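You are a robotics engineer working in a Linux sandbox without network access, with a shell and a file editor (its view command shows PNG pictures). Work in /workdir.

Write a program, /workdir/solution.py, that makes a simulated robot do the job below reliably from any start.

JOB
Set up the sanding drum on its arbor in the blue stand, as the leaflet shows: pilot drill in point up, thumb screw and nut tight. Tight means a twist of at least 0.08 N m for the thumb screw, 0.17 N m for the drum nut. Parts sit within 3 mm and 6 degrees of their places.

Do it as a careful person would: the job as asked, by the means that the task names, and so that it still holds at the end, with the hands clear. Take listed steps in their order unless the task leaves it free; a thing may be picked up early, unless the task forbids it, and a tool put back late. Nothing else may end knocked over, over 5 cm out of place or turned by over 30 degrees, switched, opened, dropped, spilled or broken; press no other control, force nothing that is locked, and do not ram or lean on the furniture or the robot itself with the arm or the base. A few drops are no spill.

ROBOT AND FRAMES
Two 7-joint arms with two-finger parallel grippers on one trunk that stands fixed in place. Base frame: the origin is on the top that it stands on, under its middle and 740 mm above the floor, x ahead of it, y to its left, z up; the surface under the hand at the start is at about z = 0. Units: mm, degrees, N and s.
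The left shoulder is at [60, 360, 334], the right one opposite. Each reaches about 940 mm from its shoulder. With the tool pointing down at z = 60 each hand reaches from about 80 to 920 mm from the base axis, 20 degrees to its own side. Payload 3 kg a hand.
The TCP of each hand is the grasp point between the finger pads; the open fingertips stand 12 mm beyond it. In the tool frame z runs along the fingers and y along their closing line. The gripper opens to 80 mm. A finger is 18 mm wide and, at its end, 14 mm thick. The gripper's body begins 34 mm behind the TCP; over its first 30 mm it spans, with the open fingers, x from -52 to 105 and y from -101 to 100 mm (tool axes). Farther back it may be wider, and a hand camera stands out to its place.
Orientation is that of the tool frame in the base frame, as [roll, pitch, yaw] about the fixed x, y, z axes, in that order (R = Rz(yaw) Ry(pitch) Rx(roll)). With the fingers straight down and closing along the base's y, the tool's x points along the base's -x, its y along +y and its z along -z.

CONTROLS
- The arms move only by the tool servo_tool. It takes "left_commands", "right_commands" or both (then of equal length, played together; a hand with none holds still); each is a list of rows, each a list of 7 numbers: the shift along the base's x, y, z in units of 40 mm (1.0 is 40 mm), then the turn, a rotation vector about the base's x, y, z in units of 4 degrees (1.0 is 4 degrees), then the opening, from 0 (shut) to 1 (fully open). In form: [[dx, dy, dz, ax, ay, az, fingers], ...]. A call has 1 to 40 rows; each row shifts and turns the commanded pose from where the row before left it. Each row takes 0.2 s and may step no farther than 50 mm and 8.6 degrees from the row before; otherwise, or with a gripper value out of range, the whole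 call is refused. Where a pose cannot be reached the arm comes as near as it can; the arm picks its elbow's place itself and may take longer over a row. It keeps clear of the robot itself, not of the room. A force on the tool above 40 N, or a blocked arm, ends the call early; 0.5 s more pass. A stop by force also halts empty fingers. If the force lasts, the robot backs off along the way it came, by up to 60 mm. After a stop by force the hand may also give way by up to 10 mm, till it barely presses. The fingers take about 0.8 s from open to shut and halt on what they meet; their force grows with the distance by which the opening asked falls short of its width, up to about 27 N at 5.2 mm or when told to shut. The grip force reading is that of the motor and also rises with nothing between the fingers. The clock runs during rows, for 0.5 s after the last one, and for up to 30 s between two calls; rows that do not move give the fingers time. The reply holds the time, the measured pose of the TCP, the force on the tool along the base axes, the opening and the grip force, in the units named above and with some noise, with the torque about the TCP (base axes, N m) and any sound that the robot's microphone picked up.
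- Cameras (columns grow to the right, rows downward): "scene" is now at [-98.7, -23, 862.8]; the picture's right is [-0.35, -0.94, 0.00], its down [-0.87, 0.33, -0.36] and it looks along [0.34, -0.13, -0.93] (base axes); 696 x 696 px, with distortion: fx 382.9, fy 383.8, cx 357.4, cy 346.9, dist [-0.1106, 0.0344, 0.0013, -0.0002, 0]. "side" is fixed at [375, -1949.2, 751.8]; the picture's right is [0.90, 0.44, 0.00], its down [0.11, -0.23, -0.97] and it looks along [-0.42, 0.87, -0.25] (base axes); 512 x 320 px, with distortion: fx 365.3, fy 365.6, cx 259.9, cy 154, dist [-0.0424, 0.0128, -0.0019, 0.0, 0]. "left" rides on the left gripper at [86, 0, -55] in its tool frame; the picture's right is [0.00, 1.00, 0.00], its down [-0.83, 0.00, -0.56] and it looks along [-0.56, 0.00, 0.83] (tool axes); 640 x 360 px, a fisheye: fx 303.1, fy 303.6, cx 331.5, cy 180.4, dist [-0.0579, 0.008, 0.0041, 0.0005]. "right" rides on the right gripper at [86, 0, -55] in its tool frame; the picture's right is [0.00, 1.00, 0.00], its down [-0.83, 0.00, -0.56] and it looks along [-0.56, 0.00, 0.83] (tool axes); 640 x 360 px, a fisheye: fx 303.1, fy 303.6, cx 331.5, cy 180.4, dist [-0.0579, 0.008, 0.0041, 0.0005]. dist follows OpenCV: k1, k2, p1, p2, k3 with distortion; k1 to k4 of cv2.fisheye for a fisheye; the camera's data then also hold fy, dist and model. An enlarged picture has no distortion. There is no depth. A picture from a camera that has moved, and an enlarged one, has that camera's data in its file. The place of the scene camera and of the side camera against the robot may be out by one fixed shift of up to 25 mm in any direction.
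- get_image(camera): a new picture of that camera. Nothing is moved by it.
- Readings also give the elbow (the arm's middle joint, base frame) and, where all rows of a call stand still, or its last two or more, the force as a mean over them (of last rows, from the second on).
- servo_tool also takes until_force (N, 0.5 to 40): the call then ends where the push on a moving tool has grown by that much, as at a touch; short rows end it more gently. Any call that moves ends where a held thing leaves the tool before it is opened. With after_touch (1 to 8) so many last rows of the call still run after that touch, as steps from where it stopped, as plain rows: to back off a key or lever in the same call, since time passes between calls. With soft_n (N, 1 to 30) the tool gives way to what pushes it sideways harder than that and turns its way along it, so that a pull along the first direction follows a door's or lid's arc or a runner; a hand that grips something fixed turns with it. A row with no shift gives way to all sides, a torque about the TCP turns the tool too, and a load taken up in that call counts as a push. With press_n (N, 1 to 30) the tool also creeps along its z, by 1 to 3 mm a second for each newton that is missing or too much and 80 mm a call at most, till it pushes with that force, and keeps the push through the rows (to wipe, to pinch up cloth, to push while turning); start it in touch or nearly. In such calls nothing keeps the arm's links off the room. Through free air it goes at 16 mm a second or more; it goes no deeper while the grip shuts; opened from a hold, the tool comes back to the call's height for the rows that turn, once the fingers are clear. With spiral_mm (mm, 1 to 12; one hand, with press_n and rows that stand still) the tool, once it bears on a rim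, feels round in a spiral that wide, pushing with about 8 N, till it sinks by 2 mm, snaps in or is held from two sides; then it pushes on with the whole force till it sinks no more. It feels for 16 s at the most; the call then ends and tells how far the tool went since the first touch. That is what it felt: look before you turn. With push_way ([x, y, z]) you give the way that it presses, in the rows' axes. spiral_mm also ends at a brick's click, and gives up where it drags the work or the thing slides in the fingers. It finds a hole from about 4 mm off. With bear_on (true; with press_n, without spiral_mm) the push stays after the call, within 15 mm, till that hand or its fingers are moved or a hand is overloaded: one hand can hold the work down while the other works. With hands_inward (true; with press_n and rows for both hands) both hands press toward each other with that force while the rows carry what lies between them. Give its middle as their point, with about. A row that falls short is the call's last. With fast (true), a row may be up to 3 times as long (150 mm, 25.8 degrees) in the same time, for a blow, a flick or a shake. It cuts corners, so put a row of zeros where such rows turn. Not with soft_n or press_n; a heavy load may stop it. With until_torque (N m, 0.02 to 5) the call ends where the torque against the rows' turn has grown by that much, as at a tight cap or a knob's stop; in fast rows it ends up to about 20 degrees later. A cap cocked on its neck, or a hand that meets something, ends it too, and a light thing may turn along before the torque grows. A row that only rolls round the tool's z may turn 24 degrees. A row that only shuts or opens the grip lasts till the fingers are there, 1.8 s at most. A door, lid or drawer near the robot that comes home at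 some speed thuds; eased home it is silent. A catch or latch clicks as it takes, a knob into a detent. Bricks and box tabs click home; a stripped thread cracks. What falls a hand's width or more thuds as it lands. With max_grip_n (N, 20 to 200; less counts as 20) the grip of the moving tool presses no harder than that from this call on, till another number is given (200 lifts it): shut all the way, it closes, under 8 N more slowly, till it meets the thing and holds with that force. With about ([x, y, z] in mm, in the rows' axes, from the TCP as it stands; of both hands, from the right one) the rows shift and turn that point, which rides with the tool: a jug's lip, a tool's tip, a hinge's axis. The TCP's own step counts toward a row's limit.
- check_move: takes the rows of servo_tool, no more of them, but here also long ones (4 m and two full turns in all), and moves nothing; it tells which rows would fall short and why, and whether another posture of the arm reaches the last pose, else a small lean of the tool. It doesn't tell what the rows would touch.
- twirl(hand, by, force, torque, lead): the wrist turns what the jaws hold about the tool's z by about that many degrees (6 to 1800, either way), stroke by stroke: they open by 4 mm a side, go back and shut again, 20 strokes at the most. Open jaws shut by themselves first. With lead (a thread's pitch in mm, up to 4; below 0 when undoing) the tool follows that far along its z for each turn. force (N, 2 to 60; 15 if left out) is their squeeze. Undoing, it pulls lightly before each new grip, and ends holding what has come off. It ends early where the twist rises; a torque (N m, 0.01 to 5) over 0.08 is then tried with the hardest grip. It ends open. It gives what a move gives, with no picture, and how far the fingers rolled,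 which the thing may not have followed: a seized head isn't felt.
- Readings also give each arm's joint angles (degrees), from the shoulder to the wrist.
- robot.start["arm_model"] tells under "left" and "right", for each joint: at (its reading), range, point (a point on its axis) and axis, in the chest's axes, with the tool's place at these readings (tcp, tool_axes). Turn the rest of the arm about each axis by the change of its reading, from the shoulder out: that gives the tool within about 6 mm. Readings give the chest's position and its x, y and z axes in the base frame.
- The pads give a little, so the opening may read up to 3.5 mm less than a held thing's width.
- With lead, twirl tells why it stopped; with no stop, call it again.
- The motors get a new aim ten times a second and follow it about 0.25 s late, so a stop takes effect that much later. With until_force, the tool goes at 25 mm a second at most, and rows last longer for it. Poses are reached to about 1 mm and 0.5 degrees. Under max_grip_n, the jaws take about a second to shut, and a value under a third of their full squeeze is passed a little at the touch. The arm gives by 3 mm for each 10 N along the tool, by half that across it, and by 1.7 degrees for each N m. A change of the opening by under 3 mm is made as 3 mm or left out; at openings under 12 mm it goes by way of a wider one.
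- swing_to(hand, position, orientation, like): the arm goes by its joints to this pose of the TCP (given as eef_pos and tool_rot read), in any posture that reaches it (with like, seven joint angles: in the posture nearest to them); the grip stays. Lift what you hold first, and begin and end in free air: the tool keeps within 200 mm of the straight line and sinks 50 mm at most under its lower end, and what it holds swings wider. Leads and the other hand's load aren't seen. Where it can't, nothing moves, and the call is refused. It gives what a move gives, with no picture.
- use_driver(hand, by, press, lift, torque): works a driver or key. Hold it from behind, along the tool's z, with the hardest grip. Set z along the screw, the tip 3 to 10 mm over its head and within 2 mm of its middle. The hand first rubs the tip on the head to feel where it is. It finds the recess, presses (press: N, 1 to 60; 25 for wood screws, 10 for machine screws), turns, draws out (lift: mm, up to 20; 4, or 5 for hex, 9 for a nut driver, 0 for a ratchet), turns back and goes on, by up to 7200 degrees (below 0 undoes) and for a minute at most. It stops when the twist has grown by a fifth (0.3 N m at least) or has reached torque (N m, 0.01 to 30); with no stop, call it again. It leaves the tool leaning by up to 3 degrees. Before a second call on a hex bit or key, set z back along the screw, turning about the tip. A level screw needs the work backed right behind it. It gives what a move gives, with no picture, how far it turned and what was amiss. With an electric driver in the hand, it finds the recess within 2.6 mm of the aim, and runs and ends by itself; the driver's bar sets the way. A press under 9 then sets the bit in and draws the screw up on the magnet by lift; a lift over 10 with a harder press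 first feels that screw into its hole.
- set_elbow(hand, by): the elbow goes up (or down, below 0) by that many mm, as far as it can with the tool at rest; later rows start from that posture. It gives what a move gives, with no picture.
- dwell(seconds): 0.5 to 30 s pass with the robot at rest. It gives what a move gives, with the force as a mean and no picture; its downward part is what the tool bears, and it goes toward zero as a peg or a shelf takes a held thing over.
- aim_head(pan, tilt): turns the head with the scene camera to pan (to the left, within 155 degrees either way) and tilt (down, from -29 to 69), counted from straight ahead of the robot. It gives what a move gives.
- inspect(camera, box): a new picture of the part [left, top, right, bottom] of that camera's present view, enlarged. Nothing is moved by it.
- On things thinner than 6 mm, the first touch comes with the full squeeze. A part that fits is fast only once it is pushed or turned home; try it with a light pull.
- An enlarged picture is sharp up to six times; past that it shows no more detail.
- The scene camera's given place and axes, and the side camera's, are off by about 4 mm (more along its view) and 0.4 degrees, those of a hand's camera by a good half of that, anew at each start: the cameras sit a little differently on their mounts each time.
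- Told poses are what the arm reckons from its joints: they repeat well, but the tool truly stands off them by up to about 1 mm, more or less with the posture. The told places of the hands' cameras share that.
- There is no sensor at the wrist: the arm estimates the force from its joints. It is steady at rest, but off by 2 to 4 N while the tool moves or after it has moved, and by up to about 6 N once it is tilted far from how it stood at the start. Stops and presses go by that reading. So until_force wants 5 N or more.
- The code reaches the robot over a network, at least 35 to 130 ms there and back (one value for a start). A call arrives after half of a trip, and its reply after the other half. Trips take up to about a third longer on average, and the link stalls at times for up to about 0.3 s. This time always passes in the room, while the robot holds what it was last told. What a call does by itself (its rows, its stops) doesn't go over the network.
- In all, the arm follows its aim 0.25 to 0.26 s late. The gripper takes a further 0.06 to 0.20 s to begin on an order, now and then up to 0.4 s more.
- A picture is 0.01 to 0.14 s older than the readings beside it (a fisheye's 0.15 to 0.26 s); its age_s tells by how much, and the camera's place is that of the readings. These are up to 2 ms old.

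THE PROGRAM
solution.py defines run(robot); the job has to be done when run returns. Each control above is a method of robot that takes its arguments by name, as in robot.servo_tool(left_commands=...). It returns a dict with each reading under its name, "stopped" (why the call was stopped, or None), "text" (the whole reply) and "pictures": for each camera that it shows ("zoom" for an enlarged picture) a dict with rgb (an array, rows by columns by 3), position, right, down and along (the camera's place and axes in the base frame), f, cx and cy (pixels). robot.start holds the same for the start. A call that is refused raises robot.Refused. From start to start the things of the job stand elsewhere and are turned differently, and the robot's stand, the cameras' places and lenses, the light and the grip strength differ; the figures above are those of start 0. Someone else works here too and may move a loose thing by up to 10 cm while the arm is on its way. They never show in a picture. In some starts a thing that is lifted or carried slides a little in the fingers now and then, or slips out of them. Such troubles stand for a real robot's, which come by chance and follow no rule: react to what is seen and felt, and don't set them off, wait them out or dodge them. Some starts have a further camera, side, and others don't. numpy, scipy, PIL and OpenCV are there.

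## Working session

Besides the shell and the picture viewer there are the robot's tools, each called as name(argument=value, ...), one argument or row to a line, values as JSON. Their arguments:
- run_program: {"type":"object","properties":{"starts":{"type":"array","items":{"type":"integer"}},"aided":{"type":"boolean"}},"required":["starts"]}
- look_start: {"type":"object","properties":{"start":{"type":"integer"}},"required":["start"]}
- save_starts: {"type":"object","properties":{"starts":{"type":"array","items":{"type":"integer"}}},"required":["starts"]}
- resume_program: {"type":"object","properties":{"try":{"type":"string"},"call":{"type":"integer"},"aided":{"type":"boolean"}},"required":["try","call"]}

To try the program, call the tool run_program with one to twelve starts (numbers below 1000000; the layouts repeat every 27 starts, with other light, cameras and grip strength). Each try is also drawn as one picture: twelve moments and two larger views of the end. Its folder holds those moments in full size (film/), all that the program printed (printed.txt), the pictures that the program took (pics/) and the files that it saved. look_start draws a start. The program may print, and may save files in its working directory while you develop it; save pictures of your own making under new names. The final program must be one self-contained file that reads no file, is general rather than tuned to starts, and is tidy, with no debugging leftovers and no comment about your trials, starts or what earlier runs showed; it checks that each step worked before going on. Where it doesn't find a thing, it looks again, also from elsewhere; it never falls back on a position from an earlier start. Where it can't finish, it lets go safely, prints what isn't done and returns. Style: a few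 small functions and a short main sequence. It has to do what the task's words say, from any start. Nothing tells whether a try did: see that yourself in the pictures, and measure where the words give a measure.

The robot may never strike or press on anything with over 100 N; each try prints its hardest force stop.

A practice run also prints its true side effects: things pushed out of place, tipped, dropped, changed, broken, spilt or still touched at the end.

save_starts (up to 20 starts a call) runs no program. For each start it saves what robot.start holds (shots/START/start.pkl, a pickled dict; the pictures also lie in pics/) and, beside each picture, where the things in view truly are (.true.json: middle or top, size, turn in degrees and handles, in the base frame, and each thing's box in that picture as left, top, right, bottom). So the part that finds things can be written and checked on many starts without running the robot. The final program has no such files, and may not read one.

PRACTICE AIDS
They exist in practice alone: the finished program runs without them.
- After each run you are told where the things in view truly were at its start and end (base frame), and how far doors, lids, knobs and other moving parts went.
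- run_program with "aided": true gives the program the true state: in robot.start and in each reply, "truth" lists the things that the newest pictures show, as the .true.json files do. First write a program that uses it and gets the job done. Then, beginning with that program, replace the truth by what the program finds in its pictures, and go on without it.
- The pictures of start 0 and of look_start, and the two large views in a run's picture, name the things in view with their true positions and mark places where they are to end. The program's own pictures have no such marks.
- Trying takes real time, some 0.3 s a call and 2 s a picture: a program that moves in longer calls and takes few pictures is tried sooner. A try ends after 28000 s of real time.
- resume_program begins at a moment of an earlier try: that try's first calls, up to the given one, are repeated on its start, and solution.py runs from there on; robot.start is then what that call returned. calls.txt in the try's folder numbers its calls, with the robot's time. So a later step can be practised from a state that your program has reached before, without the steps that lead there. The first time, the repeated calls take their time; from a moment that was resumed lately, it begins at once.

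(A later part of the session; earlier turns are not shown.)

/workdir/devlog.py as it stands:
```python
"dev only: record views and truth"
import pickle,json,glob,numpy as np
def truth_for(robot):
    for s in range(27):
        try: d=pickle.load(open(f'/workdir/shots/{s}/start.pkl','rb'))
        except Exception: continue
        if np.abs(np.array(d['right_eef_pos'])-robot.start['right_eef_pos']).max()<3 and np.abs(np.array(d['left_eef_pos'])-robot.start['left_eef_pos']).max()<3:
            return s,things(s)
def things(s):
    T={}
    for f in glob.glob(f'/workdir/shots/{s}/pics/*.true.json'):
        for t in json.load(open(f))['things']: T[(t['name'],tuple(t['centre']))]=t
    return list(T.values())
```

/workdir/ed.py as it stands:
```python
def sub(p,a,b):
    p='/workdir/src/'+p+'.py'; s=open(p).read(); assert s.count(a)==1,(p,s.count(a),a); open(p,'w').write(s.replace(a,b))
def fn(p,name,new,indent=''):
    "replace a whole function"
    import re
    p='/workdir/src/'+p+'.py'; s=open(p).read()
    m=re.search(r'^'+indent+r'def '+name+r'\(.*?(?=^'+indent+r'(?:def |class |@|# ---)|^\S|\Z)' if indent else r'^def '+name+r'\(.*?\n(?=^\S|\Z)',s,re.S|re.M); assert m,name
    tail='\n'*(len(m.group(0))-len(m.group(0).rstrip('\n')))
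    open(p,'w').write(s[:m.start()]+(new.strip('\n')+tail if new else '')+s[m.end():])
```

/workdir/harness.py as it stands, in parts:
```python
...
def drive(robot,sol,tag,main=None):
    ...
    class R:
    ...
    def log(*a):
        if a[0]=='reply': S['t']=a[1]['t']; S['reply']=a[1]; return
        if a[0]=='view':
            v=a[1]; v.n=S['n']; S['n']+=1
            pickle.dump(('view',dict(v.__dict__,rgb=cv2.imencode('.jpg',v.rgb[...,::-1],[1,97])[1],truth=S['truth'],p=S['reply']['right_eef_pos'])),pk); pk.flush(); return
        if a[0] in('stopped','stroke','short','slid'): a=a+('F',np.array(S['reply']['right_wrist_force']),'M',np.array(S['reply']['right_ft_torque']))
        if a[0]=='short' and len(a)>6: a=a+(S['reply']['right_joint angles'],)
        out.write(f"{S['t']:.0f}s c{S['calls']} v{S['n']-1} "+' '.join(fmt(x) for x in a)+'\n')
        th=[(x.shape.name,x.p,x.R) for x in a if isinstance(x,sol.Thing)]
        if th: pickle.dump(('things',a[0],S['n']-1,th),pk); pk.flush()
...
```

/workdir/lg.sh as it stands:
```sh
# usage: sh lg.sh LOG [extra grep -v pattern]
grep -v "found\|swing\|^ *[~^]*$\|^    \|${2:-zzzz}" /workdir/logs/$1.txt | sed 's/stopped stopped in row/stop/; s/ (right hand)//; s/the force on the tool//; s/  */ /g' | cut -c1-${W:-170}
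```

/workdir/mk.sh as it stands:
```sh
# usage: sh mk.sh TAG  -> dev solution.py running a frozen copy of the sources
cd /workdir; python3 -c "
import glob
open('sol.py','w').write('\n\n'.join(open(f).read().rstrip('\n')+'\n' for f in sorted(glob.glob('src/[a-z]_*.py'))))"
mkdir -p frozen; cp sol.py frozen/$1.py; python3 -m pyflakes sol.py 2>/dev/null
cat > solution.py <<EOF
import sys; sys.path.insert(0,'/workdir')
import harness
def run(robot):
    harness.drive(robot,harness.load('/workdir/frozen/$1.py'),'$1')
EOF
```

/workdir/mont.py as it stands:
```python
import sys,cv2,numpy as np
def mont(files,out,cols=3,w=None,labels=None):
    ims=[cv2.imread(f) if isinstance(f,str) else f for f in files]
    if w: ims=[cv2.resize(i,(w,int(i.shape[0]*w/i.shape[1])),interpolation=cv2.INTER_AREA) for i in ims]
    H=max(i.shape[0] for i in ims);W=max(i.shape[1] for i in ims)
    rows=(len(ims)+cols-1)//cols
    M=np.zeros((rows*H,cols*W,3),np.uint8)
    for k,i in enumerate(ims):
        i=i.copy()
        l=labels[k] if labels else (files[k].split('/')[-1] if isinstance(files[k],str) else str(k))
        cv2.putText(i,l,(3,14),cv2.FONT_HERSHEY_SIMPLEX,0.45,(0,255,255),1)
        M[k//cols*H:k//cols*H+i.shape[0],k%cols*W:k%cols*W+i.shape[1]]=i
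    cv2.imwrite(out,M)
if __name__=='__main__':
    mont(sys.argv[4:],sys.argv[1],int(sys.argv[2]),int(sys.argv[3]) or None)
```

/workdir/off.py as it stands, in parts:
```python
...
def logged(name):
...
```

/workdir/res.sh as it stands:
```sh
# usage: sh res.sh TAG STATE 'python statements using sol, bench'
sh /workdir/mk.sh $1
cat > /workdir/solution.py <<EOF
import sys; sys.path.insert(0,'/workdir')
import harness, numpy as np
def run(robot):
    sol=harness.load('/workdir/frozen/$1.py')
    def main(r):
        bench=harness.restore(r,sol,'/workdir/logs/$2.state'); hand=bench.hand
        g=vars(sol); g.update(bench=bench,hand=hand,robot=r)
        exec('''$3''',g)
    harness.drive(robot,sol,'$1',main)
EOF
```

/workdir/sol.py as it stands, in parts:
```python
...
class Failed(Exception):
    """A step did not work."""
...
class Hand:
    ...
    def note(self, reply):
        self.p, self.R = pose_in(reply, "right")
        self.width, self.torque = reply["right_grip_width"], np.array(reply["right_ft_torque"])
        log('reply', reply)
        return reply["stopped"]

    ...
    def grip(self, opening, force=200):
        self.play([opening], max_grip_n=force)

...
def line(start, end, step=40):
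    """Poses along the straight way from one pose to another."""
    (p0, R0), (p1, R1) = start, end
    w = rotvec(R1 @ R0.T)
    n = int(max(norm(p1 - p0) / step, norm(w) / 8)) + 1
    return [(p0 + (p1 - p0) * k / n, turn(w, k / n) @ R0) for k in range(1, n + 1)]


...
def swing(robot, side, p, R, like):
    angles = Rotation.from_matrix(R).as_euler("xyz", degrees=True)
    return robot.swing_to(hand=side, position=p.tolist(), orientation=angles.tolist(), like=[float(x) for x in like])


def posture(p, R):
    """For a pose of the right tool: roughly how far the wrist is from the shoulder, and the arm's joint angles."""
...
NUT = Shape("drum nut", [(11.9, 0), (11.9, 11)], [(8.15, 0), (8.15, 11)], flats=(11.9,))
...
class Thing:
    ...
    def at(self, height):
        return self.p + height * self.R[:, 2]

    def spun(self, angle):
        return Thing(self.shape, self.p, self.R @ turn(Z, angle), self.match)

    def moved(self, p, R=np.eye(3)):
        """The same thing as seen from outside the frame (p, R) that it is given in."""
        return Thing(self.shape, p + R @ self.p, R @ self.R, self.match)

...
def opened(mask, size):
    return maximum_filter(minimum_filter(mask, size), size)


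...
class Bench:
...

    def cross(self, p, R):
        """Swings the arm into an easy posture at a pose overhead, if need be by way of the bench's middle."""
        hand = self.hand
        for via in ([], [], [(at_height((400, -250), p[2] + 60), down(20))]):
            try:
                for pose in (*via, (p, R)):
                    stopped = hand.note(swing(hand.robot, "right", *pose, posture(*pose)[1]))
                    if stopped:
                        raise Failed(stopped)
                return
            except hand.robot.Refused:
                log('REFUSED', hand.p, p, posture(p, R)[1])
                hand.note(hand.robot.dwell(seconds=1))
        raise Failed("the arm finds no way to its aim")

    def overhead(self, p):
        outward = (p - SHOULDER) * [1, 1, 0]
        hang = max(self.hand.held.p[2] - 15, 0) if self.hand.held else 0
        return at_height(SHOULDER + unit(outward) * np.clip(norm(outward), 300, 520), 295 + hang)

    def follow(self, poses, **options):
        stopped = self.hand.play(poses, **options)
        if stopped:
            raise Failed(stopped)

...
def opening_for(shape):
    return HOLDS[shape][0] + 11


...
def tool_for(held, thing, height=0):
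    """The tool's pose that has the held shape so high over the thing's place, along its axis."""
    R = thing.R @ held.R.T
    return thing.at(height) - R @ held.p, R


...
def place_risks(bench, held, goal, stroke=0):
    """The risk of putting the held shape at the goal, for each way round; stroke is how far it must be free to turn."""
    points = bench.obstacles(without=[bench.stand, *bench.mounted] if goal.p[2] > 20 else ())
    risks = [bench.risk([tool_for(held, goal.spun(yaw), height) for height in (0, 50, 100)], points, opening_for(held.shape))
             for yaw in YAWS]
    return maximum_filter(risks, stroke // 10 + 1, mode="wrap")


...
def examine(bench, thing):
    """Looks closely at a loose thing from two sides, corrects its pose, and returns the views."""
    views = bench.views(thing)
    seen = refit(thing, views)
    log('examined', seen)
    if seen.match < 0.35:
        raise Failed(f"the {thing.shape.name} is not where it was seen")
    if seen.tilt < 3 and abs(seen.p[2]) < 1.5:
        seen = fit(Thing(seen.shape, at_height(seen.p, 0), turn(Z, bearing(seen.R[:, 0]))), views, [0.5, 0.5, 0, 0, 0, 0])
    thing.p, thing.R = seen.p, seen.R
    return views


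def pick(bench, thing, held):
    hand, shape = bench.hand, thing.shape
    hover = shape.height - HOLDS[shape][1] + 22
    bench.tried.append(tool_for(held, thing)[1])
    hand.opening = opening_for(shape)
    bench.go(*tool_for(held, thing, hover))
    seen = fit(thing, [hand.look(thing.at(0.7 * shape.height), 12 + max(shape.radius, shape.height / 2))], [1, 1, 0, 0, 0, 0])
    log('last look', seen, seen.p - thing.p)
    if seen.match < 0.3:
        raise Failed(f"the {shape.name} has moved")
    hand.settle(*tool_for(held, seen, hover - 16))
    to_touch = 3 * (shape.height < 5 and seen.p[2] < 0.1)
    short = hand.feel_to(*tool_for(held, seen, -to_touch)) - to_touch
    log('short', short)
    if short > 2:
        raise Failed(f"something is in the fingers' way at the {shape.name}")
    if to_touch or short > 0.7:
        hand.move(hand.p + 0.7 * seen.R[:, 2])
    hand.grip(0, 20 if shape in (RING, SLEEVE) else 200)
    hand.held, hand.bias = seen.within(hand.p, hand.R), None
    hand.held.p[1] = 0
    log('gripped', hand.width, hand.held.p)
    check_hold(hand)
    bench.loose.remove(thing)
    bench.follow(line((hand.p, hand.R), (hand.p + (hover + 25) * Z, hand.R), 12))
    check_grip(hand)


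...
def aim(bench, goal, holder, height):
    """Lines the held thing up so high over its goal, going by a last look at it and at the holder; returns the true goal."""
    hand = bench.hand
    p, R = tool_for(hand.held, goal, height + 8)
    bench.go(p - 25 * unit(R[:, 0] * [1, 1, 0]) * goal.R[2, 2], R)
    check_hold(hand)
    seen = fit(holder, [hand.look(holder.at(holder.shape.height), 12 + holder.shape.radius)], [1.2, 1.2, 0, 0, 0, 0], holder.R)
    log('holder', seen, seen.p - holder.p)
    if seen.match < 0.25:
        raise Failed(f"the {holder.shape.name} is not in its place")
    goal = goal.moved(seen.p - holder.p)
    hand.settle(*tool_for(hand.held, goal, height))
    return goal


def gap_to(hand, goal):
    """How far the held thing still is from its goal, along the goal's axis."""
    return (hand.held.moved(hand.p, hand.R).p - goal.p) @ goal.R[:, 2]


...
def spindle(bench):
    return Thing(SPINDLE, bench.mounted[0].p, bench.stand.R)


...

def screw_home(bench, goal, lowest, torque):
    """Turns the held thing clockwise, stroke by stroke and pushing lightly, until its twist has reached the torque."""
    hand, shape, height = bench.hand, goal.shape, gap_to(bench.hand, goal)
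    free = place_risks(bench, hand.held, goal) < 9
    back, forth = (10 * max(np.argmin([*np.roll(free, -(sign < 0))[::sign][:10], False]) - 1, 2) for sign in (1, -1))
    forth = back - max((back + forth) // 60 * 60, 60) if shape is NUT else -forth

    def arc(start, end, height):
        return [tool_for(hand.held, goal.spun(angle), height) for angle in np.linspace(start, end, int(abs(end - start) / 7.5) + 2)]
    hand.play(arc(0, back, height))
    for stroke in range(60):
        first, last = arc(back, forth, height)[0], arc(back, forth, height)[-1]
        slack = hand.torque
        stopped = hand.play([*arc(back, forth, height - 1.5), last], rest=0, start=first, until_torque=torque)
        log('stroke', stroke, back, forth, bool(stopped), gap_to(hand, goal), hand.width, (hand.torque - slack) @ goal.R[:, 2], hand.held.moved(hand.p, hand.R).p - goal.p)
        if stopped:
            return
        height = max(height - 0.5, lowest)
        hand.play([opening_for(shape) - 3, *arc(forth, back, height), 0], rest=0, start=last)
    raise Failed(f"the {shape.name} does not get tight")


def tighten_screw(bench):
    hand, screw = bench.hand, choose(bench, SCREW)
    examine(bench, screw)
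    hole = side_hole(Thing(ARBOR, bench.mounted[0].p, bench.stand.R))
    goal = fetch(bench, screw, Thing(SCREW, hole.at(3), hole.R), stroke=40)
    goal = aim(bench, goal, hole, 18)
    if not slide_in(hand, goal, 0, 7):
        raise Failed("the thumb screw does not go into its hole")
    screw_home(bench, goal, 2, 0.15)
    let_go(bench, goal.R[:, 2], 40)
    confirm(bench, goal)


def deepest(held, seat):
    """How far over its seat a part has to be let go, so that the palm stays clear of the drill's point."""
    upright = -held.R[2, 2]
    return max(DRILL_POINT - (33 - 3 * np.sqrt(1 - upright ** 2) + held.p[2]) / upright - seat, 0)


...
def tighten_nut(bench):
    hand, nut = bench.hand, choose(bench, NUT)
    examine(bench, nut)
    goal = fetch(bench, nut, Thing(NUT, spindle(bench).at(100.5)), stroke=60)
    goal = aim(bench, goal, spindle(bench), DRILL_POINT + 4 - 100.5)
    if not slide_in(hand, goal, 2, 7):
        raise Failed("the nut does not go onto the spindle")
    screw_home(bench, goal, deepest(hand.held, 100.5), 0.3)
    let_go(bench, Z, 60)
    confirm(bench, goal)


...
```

```bash
cd /workdir && cat o1.txt
```

```text
0 False 30.1 17.0 28.1 [ 355.  -167.1   96.1] -0.16 -0.18 -0.15 -0.14 -0.12
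1 False 30.0 17.0 28.8 [ 354.9 -166.5   96.9] -0.21 -0.16 -0.13 -0.13 -0.09
2 False -20.5 16.7 27.9 [ 354.7 -167.7   96.8] -0.08 -0.29 -0.29 -0.29 -0.13
3 False -20.2 16.7 27.9 [ 355.  -166.8   96.9] -0.29 -0.12 -0.17 -0.17 -0.02
4 False -0.2 16.7 27.9 [ 354.4 -167.4   97.2] -0.16 -0.21 -0.21 -0.21 -0.03
5 False 29.6 17.0 27.5 [ 354.8 -167.    97. ] -0.21 -0.24 -0.21 -0.2 -0.08
the twist at the wrist rose to the torque asked for 3.0 t: 750.2 | left_eef_pos: [130.4, 800.0, 399.9] | left_tool_rot: [179.9, 0.3, -100.3] | left_wrist_force: [-1.1, -0.4, -0.9] | left_mean force: [-1.11, -0.41, -0.74] | left_ft_torque: [0.07, 0.04, 0.03] | left_grip_width: 79.9 | left_finger_force: 0.1 | left_joint angles: [-77.4, -20.4, -3.1, 130.1, -1.2, 70.0, -0.2] | left_elbow: [48.0, 329.1, 658.9] | right_eef_pos: [354.9, -167.1, 96.9] | right_tool_rot: [88.9, -66.1, -179.1] | right_wris
None 60.0 t: 760.9 | left_eef_pos: [130.4, 800.0, 399.9] | left_tool_rot: [179.9, 0.3, -100.3] | left_wrist_force: [-1.1, -0.4, -0.7] | left_mean force: [-1.11, -0.42, -0.73] | left_ft_torque: [0.06, 0.06, 0.03] | left_grip_width: 79.9 | left_finger_force: 0.2 | left_joint angles: [-77.4, -20.4, -3.1, 130.1, -1.2, 70.0, -0.2] | left_elbow: [48.0, 329.1, 658.9] | right_eef_pos: [356.0, -166.9, 97.8] | right_tool_rot: [-90.5, -60.0, 0.5] | right_wrist_
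None 60.0 t: 775.8 | left_eef_pos: [130.4, 800.0, 399.9] | left_tool_rot: [179.9, 0.3, -100.3] | left_wrist_force: [-1.4, -0.6, -1.1] | left_mean force: [-1.4, -0.66, -1.0] | left_ft_torque: [0.11, 0.04, -0.05] | left_grip_width: 79.9 | left_finger_force: 0.0 | left_joint angles: [-77.3, -20.4, -3.2, 130.1, -1.2, 70.0, -0.2] | left_elbow: [48.0, 329.1, 658.9] | right_eef_pos: [355.6, -166.9, 97.0] | right_tool_rot: [-90.1, -60.3, 0.4] | right_wrist_f
```

```bash
cd /workdir
cat > /tmp/e.py <<'EOF'
import sys; sys.path.insert(0,'/workdir')
from ed import *
fn('f_steps','screw_home','''
def screw_home(bench, goal, lowest, tight):
    """Turns the held thing clockwise, stroke by stroke and pushing lightly, until the twist measures more than tight."""
    hand, shape, height = bench.hand, goal.shape, gap_to(bench.hand, goal)
    free = place_risks(bench, hand.held, goal) < 9
    back, forth = (10 * sign * max(np.argmin([*np.roll(free, -(sign < 0))[::sign][:10], False]) - 1, 3) for sign in (1, -1))

    def arc(first, last, height):
        return [tool_for(hand.held, goal.spun(angle), height) for angle in np.linspace(first, last, int(abs(last - first) / 7.5) + 2)]
    bench.follow(arc(0, back, height))
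    start, hits = back, 0
    for stroke in range(70):
        end = forth + 10 * (stroke % 4 if shape is NUT else stroke % 2)
        poses = arc(start, end, height)
        bench.follow([0, *arc(start, end, height - 1.5), poses[-1]], start=poses[0], rest=1)
        loaded, width = hand.torque, hand.width
        hand.grip(opening_for(shape) - 3)
        twist = (loaded - hand.torque) @ goal.R[:, 2]
        log('stroke', stroke, start, end, 'twist', twist, width, hand.held.moved(hand.p, hand.R).p - goal.p)
        hits += twist > tight
        if hits > 2:
            return
        start = end + max((back - end) // 60, 1) * 60 if shape is NUT else back
        height = max(height - 0.5, lowest)
        bench.follow(arc(end, start, height), start=poses[-1], rest=0)
    raise Failed(f"the {shape.name} does not get tight")
''')
sub('f_steps','screw_home(bench, goal, 2, 0.15)','screw_home(bench, goal, 2.5, 0.08)')
sub('f_steps','screw_home(bench, goal, deepest(hand.held, 100.5), 0.3)','screw_home(bench, goal, deepest(hand.held, 100.5), 0.17)')
sub('f_steps','spindle(bench).at(100.5)), stroke=60)','spindle(bench).at(100.5)), stroke=80)')
EOF
python3 /tmp/e.py; sed -i "s/'stopped','stroke','short','slid'/'stopped','short','slid'/" harness.py; sh res.sh a9 a5_x355_c29 'tighten_screw(bench); [stack(bench,*a) for a in STACK]; tighten_nut(bench)'
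```

```text
(no output)
```

resume_program(
  try="023_start2",
  call=102,
  aided=true,
)

```text
start 2: the program ran to its end; ended at 420 s after 119 calls; force stops 0; side effects: sa plate is still touched; picture: runs/030_start2/film.png
truly, at the start (base frame, mm): sanding arbor middle [275.0, -83.0, 55.0], turned 160.0 degrees; pilot drill middle [305.0, 60.0, 59.0], turned 90.0 degrees; wide washer middle [396.0, 136.0, 2.0], turned 81.0 degrees; rubber ring middle [292.0, -241.0, 6.0], turned -49.0 degrees; rubber ring middle [156.0, -154.0, 6.0], turned 82.0 degrees; rubber ring middle [440.0, -94.0, 6.0], turned 6.0 degrees; sanding sleeve middle [255.0, -146.0, 18.0], turned -97.0 degrees; brass washer middle [449.0, -197.0, 2.0], turned 118.0 degrees; thumb screw middle [305.0, 10.0, 34.0], turned 90.0 degrees; drum nut middle [433.0, -291.0, 6.0], turned -2.0 degrees; leaflet middle [616.0, -42.0, 133.0], turned -89.0 degrees; spur plate middle [442.0, 290.0, 14.0], turned -90.0 degrees; inner plate middle [355.0, 290.0, 14.0], turned -90.0 degrees
truly, at the end (base frame, mm): sanding arbor middle [355.0, -135.0, 110.0], turned -91.0 degrees; pilot drill middle [355.0, -135.0, 144.0], turned 101.0 degrees; wide washer middle [330.0, -130.0, 212.0], turned 81.0 degrees; rubber ring middle [292.0, -241.0, 6.0], turned -49.0 degrees; rubber ring middle [156.0, -154.0, 6.0], turned 82.0 degrees; rubber ring middle [440.0, -94.0, 6.0], turned 6.0 degrees; sanding sleeve middle [255.0, -146.0, 18.0], turned -97.0 degrees; brass washer middle [449.0, -197.0, 2.0], turned 118.0 degrees; thumb screw middle [355.0, -151.0, 97.0], turned -1.0 degrees; drum nut middle [433.0, -291.0, 6.0], turned -2.0 degrees; leaflet middle [616.0, -42.0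, 133.0], turned -89.0 degrees; pin link middle [265.0, 760.0, 29.0], turned -90.0 degrees; chain roller middle [250.0, 621.0, 13.0], turned 90.0 degrees
rozen/a9.py", line 1030, in stack
    goal = aim(bench, goal.moved(spindle(bench).at(seat) - goal.p), spindle(bench), DRILL_POINT + 4 - seat)
  File "/workdir/frozen/a9.py", line 883, in aim
    raise Failed(f"the {holder.shape.name} is not in its place")
sol.Failed: the spindle is not in its place

/workdir/logs/a9_x354
```

```bash
cd /workdir && W=140 sh lg.sh a9_x354 "examined\|last look\|short\|place risks\|plan\|stroke"; grep stroke logs/a9_x354.txt | awk '{printf "%s:%s/%s ", $5,$9,$10}'
```

```text
174s c1 v-1 STEP tighten_screw
192s c13 v2 gripped 16.70 [ 0.51 0. 26.82]
192s c14 v3 in hand <screw [305.7 9.7 22.2] t0.4 m0.32 err[-0.2 -0.2 0.2] T(t0 y90)> [ 0.49 -0.14 -0. ] [ 0.05 -0.28 -0. ] bias [-1.16 -0.01
203s c19 v4 in hand <screw [ 354.8 -163.3 96.9] t89.9 m0.50 err[ 0.7 -0.3 0.9] T(t90 y-1)> [ 0.79 0.18 -0.17] [ 0.01 -0.29 0. ] bias [-1.16 
203s c20 v5 holder <hole [ 355. -134.6 97.6] t90.0 m0.46 err[0. 0.4 0.6] T(t0 y-92)> [ 0.12 -0. 1.13]
210s c25 v5 stop 8: changed by as much as [ 354.3 -168.1 96.3] F [ 1.6 -2.4 -0.8] M [-0.02 -0.12 0.41]
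210s c25 v5 slid 3.87 F [ 1.6 -2.4 -0.8] M [-0.02 -0.12 0.41]
391s c102 v7 confirm <screw [ 355.2 -138.3 97. ] t90.4 m0.55 err[-0.1 0.7 -0. ] T(t90 y-1)> [ 0.2 -0.65 -0.59]
391s c102 v7 STEP stack wide washer 58.50
407s c110 v10 stop 6: changed by as much as [396.4 137. 12.3] F [-0.3 -0.9 2.2] M [ 0.05 -0.14 0.08]
410s c112 v10 gripped 45.60 [-0.08 0. 13.3 ]
410s c113 v11 in hand <washer [396.5 137.1 -0. ] t0.0 m0.44 err[ 0.5 0.1 -0.5] T(t0 y81)> [ 0.36 0.1 -0. ] [-0.05 -0.01 -0. ] bias [-0.85 -0
419s c118 v12 in hand <washer [ 330.9 -129.8 210.5] t0.5 m0.54 err[0.9 0.2 0. ] T(t0 y81)> [ 0.12 -0.44 -0.02] [ 0.1 -0.28 -0. ] bias [-0.85
419s c119 v13 holder <spindle [ 354.8 -134.4 54.5] t0.0 m0.25 err[-0.2 0.6 -0.5] T(t0 y-91)> [-0.08 0.2 -0. ]
Traceback (most recent call last):
 File "/workdir/harness.py", line 50, in drive
 File "solution.py", line 8, in main
 File "<string>", line 1, in <module>
 File "/workdir/harness.py", line 60, in g
 File "/workdir/frozen/a9.py", line 1030, in stack
 File "/workdir/frozen/a9.py", line 883, in aim
sol.Failed: the spindle is not in its place
419s c119 v13 END real 307 cpu 5
0:0.00/17.00 1:-0.12/17.00 2:-0.00/17.00 3:0.01/16.70 4:0.02/17.00 5:0.01/16.70 6:-0.01/16.70 7:0.02/17.00 8:-0.00/16.70 9:-0.00/17.00 10:0.01/17.00 11:-0.01/17.00 12:0.13/17.00 13:-0.01/16.50 14:0.01/17.00 15:-0.02/16.70 16:0.01/16.70 17:-0.05/17.00 18:0.03/16.70 19:0.08/16.70 20:0.06/17.00 21:0.10/16.70 22:0.09/17.00 
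```

```bash
cd /workdir && cat vw.py; python3 vw.py a9_x354 4 320 10-13
```

```text
# python3 vw.py LOG cols width n n n... : views with the things logged at them
from off import *
V,T=logged(sys.argv[1]); ims=[]; ns=[]
for a in sys.argv[4:]:
    ns+=range(int(a.split('-')[0]),int(a.split('-')[-1])+1)
for n in ns:
    th=[t for k,m,ts in T for t in ts if m==n or (m==n+1 and k in('examined','confirm'))]
    ims.append(draw(V[n],th))
mont(ims,'v/a.png',int(sys.argv[2]),int(sys.argv[3]),labels=[str(n) for n in ns])
```

View /workdir/v/a.png

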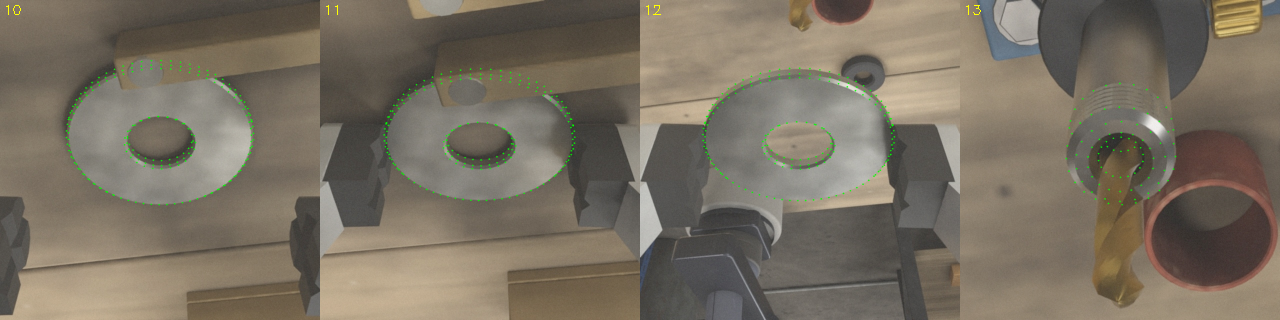

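```bash
cd /workdir && cat > /tmp/e.py <<'EOF'
import sys; sys.path.insert(0,'/workdir')
from ed import *
sub('f_steps','''    if seen.match < 0.25:
        raise Failed(f"the {holder.shape.name} is not in its place")
    goal = goal.moved(seen.p - holder.p)
''','''    if seen.match > 0.18:
        goal = goal.moved(seen.p - holder.p)
''')
sub('f_steps','''        return [tool_for(hand.held, goal.spun(angle), height) for angle in np.linspace(first, last, int(abs(last - first) / 7.5) + 2)]
''','''        angles = np.linspace(first, last, int(abs(last - first) / 7.5) + 2)
        return [tool_for(hand.held, goal.spun(angle), height) for angle in angles]
''')
sub('f_steps','''        bench.follow([0, *arc(start, end, height - 1.5), poses[-1]], start=poses[0], rest=1)
''','''        ease = [tool_for(hand.held, goal.spun(end + angle), height) for angle in (4, 2.5, 1.5, 0.7, 0)]
        bench.follow([0, *arc(start, end + 7, height - 1.5), *ease], start=poses[0], rest=0)
''')
sub('f_steps','''        hits += twist > tight
        if hits > 2:''','''        hits += twist > tight
        if hits > 4:''')
EOF
python3 /tmp/e.py; sh res.sh b1 a9_x354_c102 '[stack(bench,*a) for a in STACK]; tighten_nut(bench)'
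```

```text
(no output)
```

resume_program(
  try="030_start2",
  call=204,
  aided=true,
)

```text
start 2: the program ran to its end; ended at 457 s after 41 calls; force stops 0; side effects: none; picture: runs/031_start2/film.png
truly, at the start (base frame, mm): sanding arbor middle [275.0, -83.0, 55.0], turned 160.0 degrees; pilot drill middle [305.0, 60.0, 59.0], turned 90.0 degrees; wide washer middle [396.0, 136.0, 2.0], turned 81.0 degrees; rubber ring middle [292.0, -241.0, 6.0], turned -49.0 degrees; rubber ring middle [156.0, -154.0, 6.0], turned 82.0 degrees; rubber ring middle [440.0, -94.0, 6.0], turned 6.0 degrees; sanding sleeve middle [255.0, -146.0, 18.0], turned -97.0 degrees; brass washer middle [449.0, -197.0, 2.0], turned 118.0 degrees; thumb screw middle [305.0, 10.0, 34.0], turned 90.0 degrees; drum nut middle [433.0, -291.0, 6.0], turned -2.0 degrees; leaflet middle [616.0, -42.0, 133.0], turned -89.0 degrees; spur plate middle [442.0, 290.0, 14.0], turned -90.0 degrees; inner plate middle [355.0, 290.0, 14.0], turned -90.0 degrees
truly, at the end (base frame, mm): sanding arbor middle [355.0, -135.0, 110.0], turned -90.0 degrees; wide washer middle [355.0, -135.0, 116.0], turned 84.0 degrees; rubber ring middle [292.0, -241.0, 6.0], turned -49.0 degrees; rubber ring middle [156.0, -154.0, 6.0], turned 82.0 degrees; rubber ring middle [440.0, -94.0, 6.0], turned 6.0 degrees; sanding sleeve middle [255.0, -146.0, 18.0], turned -97.0 degrees; brass washer middle [449.0, -197.0, 2.0], turned 118.0 degrees; drum nut middle [433.0, -291.0, 6.0], turned -2.0 degrees; pin link middle [265.0, 760.0, 29.0], turned -90.0 degrees; chain roller middle [250.0, 621.0, 13.0], turned 90.0 degrees
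     ~^^^^^^^^^^^^^^
  File "/workdir/frozen/b1.py", line 1029, in stack
    examine(bench, thing)
    ~~~~~~~^^^^^^^^^^^^^^
  File "/workdir/frozen/b1.py", line 747, in examine
    raise Failed(f"the {thing.shape.name} is not where it was seen")
sol.Failed: the rubber ring is not where it was seen

/workdir/logs/b1_x303
```

```bash
cd /workdir && L=$(ls -t logs/b1_*.txt | head -1); L=$(basename $L .txt); W=130 sh lg.sh $L "examined\|last look\|short\|place risks\|plan\|stroke"; grep stroke logs/$L.txt | awk '{printf "%s:%s/%s ", $5,$9,$10}'
```

```text
392s c1 v-1 STEP stack wide washer 58.50
415s c14 v2 gripped 45.90 [-0.12 0. 12.2 ]
415s c15 v3 in hand <washer [396.5 137.3 0. ] t0.2 m0.45 err[ 0.5 0.3 -0.5] T(t0 y81)> [ 0.29 -0.2 0. ] [ 0.05 -0.18 0. ] bias [-1
419s c18 v3 REFUSED [351.1 71.5 295.1] [ 330.04 -130.44 295. ] [40.45 0 0 140 -0.17 70 -129.51]
421s c20 v3 REFUSED [351.1 71.2 295.2] [ 330.04 -130.44 295. ] [40.45 0 0 140 -0.17 70 -129.51]
432s c25 v4 in hand <washer [ 330. -131. 210.4] t0.1 m0.54 err[ 1. 0. -0.1] T(t0 y82)> [-0.05 -0.26 0.42] [-0.05 -0.05 0. ] bias [
432s c26 v5 holder <spindle [ 354.9 -134.5 54.5] t0.0 m0.27 err[-0.1 0.5 -0.5] T(t0 y-91)> [-0.04 0.11 -0. ]
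442s c31 v5 slid 0.08 F [ 0.1 0.4 -0.1] M [-0.09 -0.13 -0.04]
451s c37 v7 confirm <washer [ 355.4 -134.8 113.9] t0.5 m0.56 err[ 0.3 0.2 -0.6] T(t0 y82)> [ 0.5 -0.28 0.85]
451s c37 v7 STEP stack rubber ring 61.50
Traceback (most recent call last):
 File "/workdir/harness.py", line 50, in drive
 File "solution.py", line 8, in main
 File "<string>", line 1, in <module>
 File "/workdir/harness.py", line 60, in g
 File "/workdir/frozen/b1.py", line 1029, in stack
 File "/workdir/frozen/b1.py", line 747, in examine
sol.Failed: the rubber ring is not where it was seen
456s c41 v9 END real 101 cpu 4
```

```bash
cd /workdir && grep examined logs/b1_x303.txt | tail -1; python3 vw.py b1_x303 4 320 6-9
```

```text
456s c41 v9 examined <ring [ 156.4 -153.7   -1.2] t1.3 m0.34 err[ 0.3  0.2 -1.2] T(t0 y82)>
```

View /workdir/v/a.png

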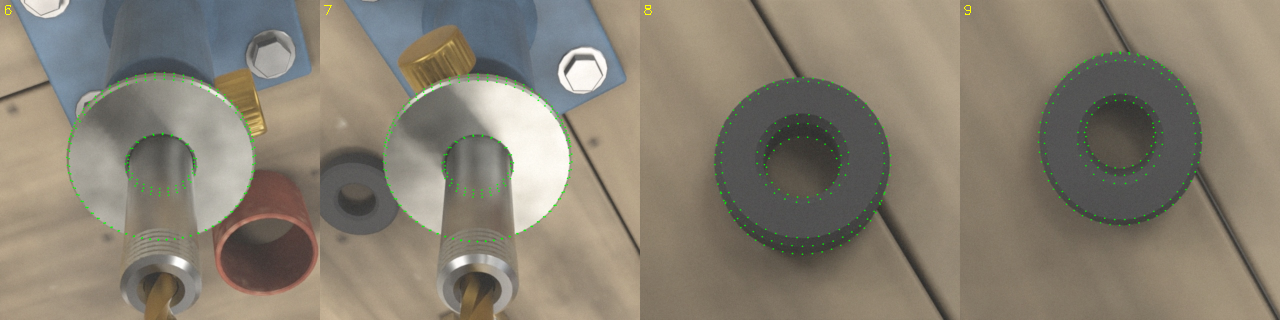

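```bash
cd /workdir && cat tune.py off.py; python3 - <<'EOF'
from off import *
V,T=logged('b1_x303')
ims=[cv2.convertScaleAbs(V[n].rgb[100:560,90:550],alpha=2.2,beta=-40) for n in (8,9)]
mont(ims,'v/a.png',2,460)
EOF
```

```text
# tune a shape's corners on logged views: python3 tune.py 'shape name' LOG...
from off import *
from scipy.optimize import minimize
def groups(name,logs,kinds):
    G=[]
    for l in logs:
        V,T=logged(l)
        for k,n,ts in T:
            if k in kinds and ts[0].shape.name==name: G.append((ts[0],[V[n],V[n-1]] if k in('examined','confirm') else [V[n]],k))
    return G
def tune(name,logs,make,x0,kinds=('examined','last look','in hand')):
    G=groups(name,logs,kinds); x=np.array(x0,float)
    for it in range(2):
        sh=make(x); P=[fit(Thing(sh,t.p,t.R),vs,[.7,.7,0,0,0,0]) for t,vs,k in G]
        f=lambda x:-np.mean([match(Thing(make(x),t.p,t.R),g[1],0.15) for t,g in zip(P,G)])
        b=f(x)
        for step in (.3,.15,.1):
            for i in range(len(x)):
                for d in (step,-step):
                    while True:
                        y=x.copy(); y[i]+=d; v=f(y)
                        if v<b: x,b=y,v
                        else: break
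        print(x,round(-b,2),len(G))
"dev only: load recorded views"
import sys; sys.path.insert(0,'/workdir'); sys.path.insert(0,'/workdir/src')
import pickle,cv2,numpy as np,importlib,time
from mont import mont
import devlog
np.set_printoptions(precision=2,suppress=True,linewidth=200)
def build():
    import glob
    src='\n\n'.join(open(f).read().rstrip('\n')+'\n' for f in sorted(glob.glob('/workdir/src/[a-z]_*.py')))
    open('/workdir/sol.py','w').write(src)
if __name__=='__main__' or sys.argv[0].endswith('.py') and 'robot_link' not in sys.argv[0]: build()
from sol import *
def mk(d):
    a=d['told_axes']
    v=View(dict(f=d['f'],cx=d['middle'][0],cy=d['middle'][1],position=d['told_origin'],right=a[:,0],down=a[:,1],along=a[:,2],rgb=cv2.imdecode(d['rgb'],1)),d['tool'],np.zeros(6))
    for k in ('name','P','p','tag'):
        if k in d: setattr(v,k,d[k])
    return v
def load(s,pre='d1'):
    D=pickle.load(open(f'/workdir/data/{pre}_{s}.pkl','rb'))
    for k in ('survey','cal','close'):
        if k in D: D[k]=[mk(d) for d in D[k]]
    D['T']=devlog.things(s); return D
STARTS=[1,3,4,6,8,10,11,14,15]
def bgr(v): return np.ascontiguousarray(v.rgb[...,::-1])
def draw(v,things,size=None,zoom=1,gamma=0.8):
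    im=(255*(bgr(v)/255.)**gamma).astype(np.uint8)
    if zoom!=1: im=cv2.resize(im,None,fx=zoom,fy=zoom,interpolation=cv2.INTER_CUBIC)
    for t in things:
        P,_=t.shape.outline((v.origin-t.p)@t.R)
        for u in (v.pixels(t.p+P@t.R.T)+.5)*zoom-.5: cv2.circle(im,(int(round(u[0]*16)),int(round(u[1]*16))),16,(0,255,0),-1,cv2.LINE_AA,4)
    if size:
        t=things[0]; u=v.pixels(t.at(t.shape.height*.7))*zoom; im=cv2.getRectSubPix(im,(size,size),(float(u[0]),float(u[1])))
    return im
def tr(D,name): return [np.array(t['centre'],float) for t in D['T'] if t['name']==name]
def calib(D,verbose=False):
    S=tr(D,'pilot drill')[0]*[1,1,0]+[50,-195,0]
    for v in D['cal']: v.correct(np.zeros(6))
    ts=[fit(Thing(STAND,S,turn(Z,-90)),[v],[3,3,3,0,0,2]) for v in D['cal']]
    m,p=camera_mount(D['cal'],ts); res=[]
    for v,t in zip(D['cal'],ts):
        q=(t.at(85)-v.origin)@v.axes; v.correct(m); e=v.origin+v.axes@q-p-85*Z; s=unit(p+85*Z-v.origin)
        res.append((e@s,norm(e-(e@s)*s),t.match))
    for k in ('survey','close'):
        for v in D.get(k,[]): v.correct(m)
    D['mount']=m; D['stand']=p; res=np.array(res)
    if verbose: print(D['s'],m,(p-S)[:2],'range',res[:,0],'lat',res[:,1].max().round(2),'m',res[:,2].min().round(2))
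SHAPES={s.name:s for s in globals().values() if isinstance(s,Shape)}
def logged(name):
    V={}; T=[]
    with open(f'/workdir/logs/{name}.pkl','rb') as f:
        while True:
            try: r=pickle.load(f)
            except Exception: break
            if r[0]=='view':
                d=r[1]; v=View.__new__(View); v.__dict__.update(d); v.rgb=np.ascontiguousarray(cv2.imdecode(d['rgb'],1)[...,::-1]); v.fields={}; V[d['n']]=v
            else: T.append((r[1],r[2],[Thing(SHAPES[n],p,R) for n,p,R in r[3]]))
    return V,T
```

View /workdir/v/a.png

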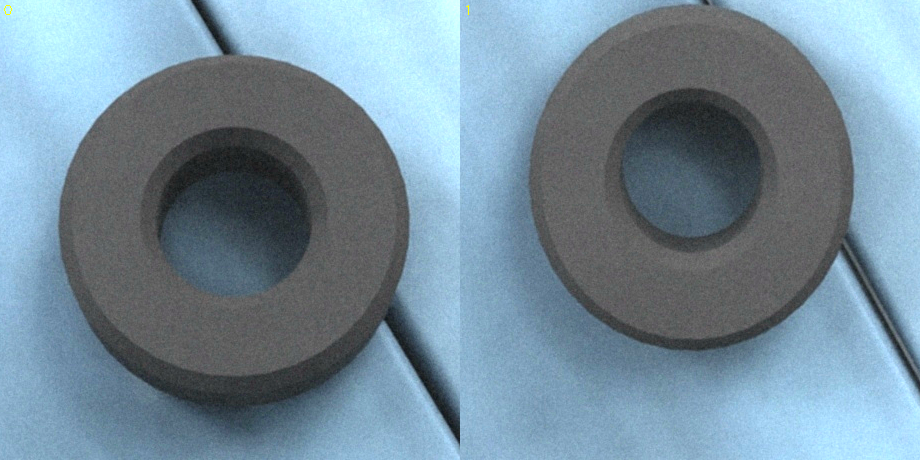

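```bash
cd /workdir && cat > /tmp/e.py <<'EOF'
import sys; sys.path.insert(0,'/workdir')
from ed import *
fn('d_bench','cross','''
    def cross(self, p, R):
        """Swings the arm into an easy posture at a pose overhead; where it finds no way, it first comes nearer."""
        hand = self.hand
        for _ in range(5):
            try:
                stopped = hand.note(swing(hand.robot, "right", p, R, posture(p, R)[1]))
            except hand.robot.Refused:
                log('REFUSED', hand.p, p, posture(p, R)[1])
                self.follow(line((hand.p, hand.R), (self.overhead((hand.p + p) / 2) + 30 * Z, hand.R)))
                continue
            if stopped:
                raise Failed(stopped)
            return
        raise Failed("the arm finds no way to its aim")
''','    ')
sub('e_handling','if seen.match < 0.35:','if seen.match < 0.22:')
sub('e_handling','if seen.match < 0.3:','if seen.match < 0.2:')
EOF
python3 /tmp/e.py; sh res.sh b2 b1_x303_c37 '[stack(bench,*a) for a in STACK[1:]]; tighten_nut(bench)'; tail -1 runs/031_start2/calls.txt
```

```text
243 456.6 s inspect
```

resume_program(
  try="031_start2",
  call=239,
  aided=true,
)

```text
start 2: the program ran to its end; ended at 571 s after 73 calls; force stops 0; side effects: sa drill is still touched; picture: runs/032_start2/film.png
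truly, at the start (base frame, mm): sanding arbor middle [275.0, -83.0, 55.0], turned 160.0 degrees; pilot drill middle [305.0, 60.0, 59.0], turned 90.0 degrees; wide washer middle [396.0, 136.0, 2.0], turned 81.0 degrees; rubber ring middle [292.0, -241.0, 6.0], turned -49.0 degrees; rubber ring middle [156.0, -154.0, 6.0], turned 82.0 degrees; rubber ring middle [440.0, -94.0, 6.0], turned 6.0 degrees; sanding sleeve middle [255.0, -146.0, 18.0], turned -97.0 degrees; brass washer middle [449.0, -197.0, 2.0], turned 118.0 degrees; thumb screw middle [305.0, 10.0, 34.0], turned 90.0 degrees; drum nut middle [433.0, -291.0, 6.0], turned -2.0 degrees; leaflet middle [616.0, -42.0, 133.0], turned -89.0 degrees; spur plate middle [442.0, 290.0, 14.0], turned -90.0 degrees; inner plate middle [355.0, 290.0, 14.0], turned -90.0 degrees
truly, at the end (base frame, mm): sanding arbor middle [356.0, -135.0, 110.0], turned -89.0 degrees; rubber ring middle [357.0, -134.0, 135.0], turned -49.0 degrees; rubber ring middle [440.0, -94.0, 6.0], turned 6.0 degrees; sanding sleeve middle [255.0, -146.0, 18.0], turned -97.0 degrees; brass washer middle [449.0, -197.0, 2.0], turned 118.0 degrees; drum nut middle [433.0, -291.0, 6.0], turned -2.0 degrees; leaflet middle [616.0, -42.0, 133.0], turned -89.0 degrees; pin link middle [265.0, 760.0, 29.0], turned -90.0 degrees; inner plate middle [280.0, 290.0, 14.0], turned -90.0 degrees; chain roller middle [250.0, 621.0, 13.0], turned 90.0 degrees
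^
  File "/workdir/frozen/b2.py", line 764, in pick
    hand.settle(*tool_for(held, seen, hover - 16))
    ~~~~~~~~~~~^^^^^^^^^^^^^^^^^^^^^^^^^^^^^^^^^^^
  File "/workdir/frozen/b2.py", line 137, in settle
    raise Failed("the arm does not reach its aim")
sol.Failed: the arm does not reach its aim

/workdir/logs/b2_x355
```

```bash
cd /workdir && L=$(ls -t logs/b2_*.txt | head -1); L=$(basename $L .txt); echo $L; W=120 sh lg.sh $L "examined\|last look\|short\|place risks\|plan\|stroke"; grep stroke logs/$L.txt | awk '{printf "%s:%s/%s ", $5,$9,$10}'
```

```text
b2_x355
448s c1 v-1 STEP stack rubber ring 61.50
466s c12 v2 gripped 34.00 [-7.02 0. 15.91]
466s c13 v3 in hand <ring [ 156.3 -153.7 0. ] t0.6 m0.21 err[0.2 0.2 0. ] T(t0 y83)> [-0.21 0.09 -0.12] [-0.02 -0.56 -0.
473s c18 v4 in hand <ring [ 374.3 -118.2 210.4] t0.1 m0.29 err[ 0.3 -0.2 -0.6] T(t1 y83)> [-0.25 -0.19 0.34] [0.05 0.03 
473s c19 v5 holder <spindle [ 355.6 -134.8 54.5] t0.0 m0.35 err[ 0.6 0.2 -0.5] T(t0 y-90)> [ 0.69 -0.16 -0. ]
481s c23 v5 stop 12: changed by as much as [ 356.3 -133.4 179.6] F [ 0.8 0. -1. ] M [ 0.09 -0.07 -0.1 ]
481s c23 v5 slid 18.51 F [ 0.8 0. -1. ] M [ 0.09 -0.07 -0.1 ]
490s c24 v5 stop 4: it sank and bears again, or is held from two [ 356.5 -135.4 134.1] F [-0.5 2.8 1.2] M [ 0.04 -0.07 -
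490s c24 v5 twisted None -27.01
500s c30 v7 confirm <ring [ 355.4 -135.3 116.7] t0.6 m0.21 err[ 0.4 0.7 -0.3] T(t0 y82)> [-0.19 -0.55 0.74]
500s c30 v7 STEP stack rubber ring 73.50
524s c44 v10 gripped 34.00 [-9.64 0. 13.97]
524s c45 v11 in hand <ring [ 291.3 -240.3 0. ] t0.6 m0.22 err[-0.7 0.7 -1. ] T(t0 y-49)> [0.03 0.13 0.02] [-0.01 -0.65 0
532s c50 v12 in hand <ring [ 371.2 -153.5 210.1] t0.4 m0.26 err[ 0.2 0.5 -0.9] T(t1 y-49)> [-0.58 -0.08 0.07] [-0.12 -0.
532s c51 v13 holder <spindle [ 355.1 -134.4 54.5] t0.0 m0.51 err[ 0.1 0.6 -0.5] T(t0 y-89)> [ 0.21 0.23 -0. ]
541s c56 v13 stop 12: changed by as much as [ 356.8 -135.6 178.5] F [1.3 1.1 0.6] M [-0.28 0.05 0.21]
541s c56 v13 slid 22.52 F [1.3 1.1 0.6] M [-0.28 0.05 0.21]
547s c57 v13 stop 4: it sank and bears again, or is held from two [ 356.2 -135.2 145.3] F [-0.8 -0.5 0.8] M [ 0.01 -0.08
547s c57 v13 twisted None -10.68
557s c63 v15 confirm <ring [ 355.5 -134. 128.6] t0.1 m0.16 err[ 0.5 -0. -0.4] T(t0 y-49)> [0.38 0.38 0.6 ]
557s c63 v15 STEP stack rubber ring 85.50
568s c70 v18 stop 3: the arm was blocked (hand on something outsi [445.1 -91.1 40.2] F [-1.8 0.4 -0.2] M [-0.13 -0.26 -0
569s c71 v18 stop 2: the arm was blocked (hand on something outsi [447.1 -89.8 41.4] F [-1.9 0.3 -0.8] M [-0.14 -0.28 -0
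570s c72 v18 stop 2: the arm was blocked (hand on something outsi [447.5 -89.4 41.5] F [-0.7 -0.1 -0.6] M [-0.16 -0.24 -
571s c73 v18 stop 2: the arm was blocked (hand on something outsi [447.2 -89.3 41.6] F [-0.7 0.1 -0.4] M [-0.04 -0.27 -0
Traceback (most recent call last):
 File "/workdir/harness.py", line 50, in drive
 File "solution.py", line 8, in main
 File "<string>", line 1, in <module>
 File "/workdir/harness.py", line 60, in g
 File "/workdir/frozen/b2.py", line 1030, in stack
 File "/workdir/frozen/b2.py", line 866, in fetch
 File "/workdir/frozen/b2.py", line 764, in pick
 File "/workdir/frozen/b2.py", line 137, in settle
sol.Failed: the arm does not reach its aim
571s c73 v18 END real 172 cpu 8
```

```bash
cd /workdir && grep "plan" logs/b2_x355.txt; python3 - <<'EOF'
from off import *
import json,glob
V,T=logged('b2_x355'); v=V[18]; print(v.p, v.tool.round(2))
fs=sorted(glob.glob('runs/032_start2/film/*.png')); im=cv2.imread(fs[-1]); print(im.shape)
EOF
ls runs/032_start2/pics | tail -3
```

```text
454s c5 v1 plan rubber ring 9.89 30.00
506s c34 v9 plan rubber ring 13.51 40.00
564s c67 v17 plan rubber ring 6.33 0.00
[439.8, -93.9, 45.9] [[ 0.87  0.5  -0.  ]
 [ 0.5  -0.87  0.  ]
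 [ 0.   -0.   -1.  ]]
(400, 640, 3)
355_zoom.png
357_zoom.json
357_zoom.png
```

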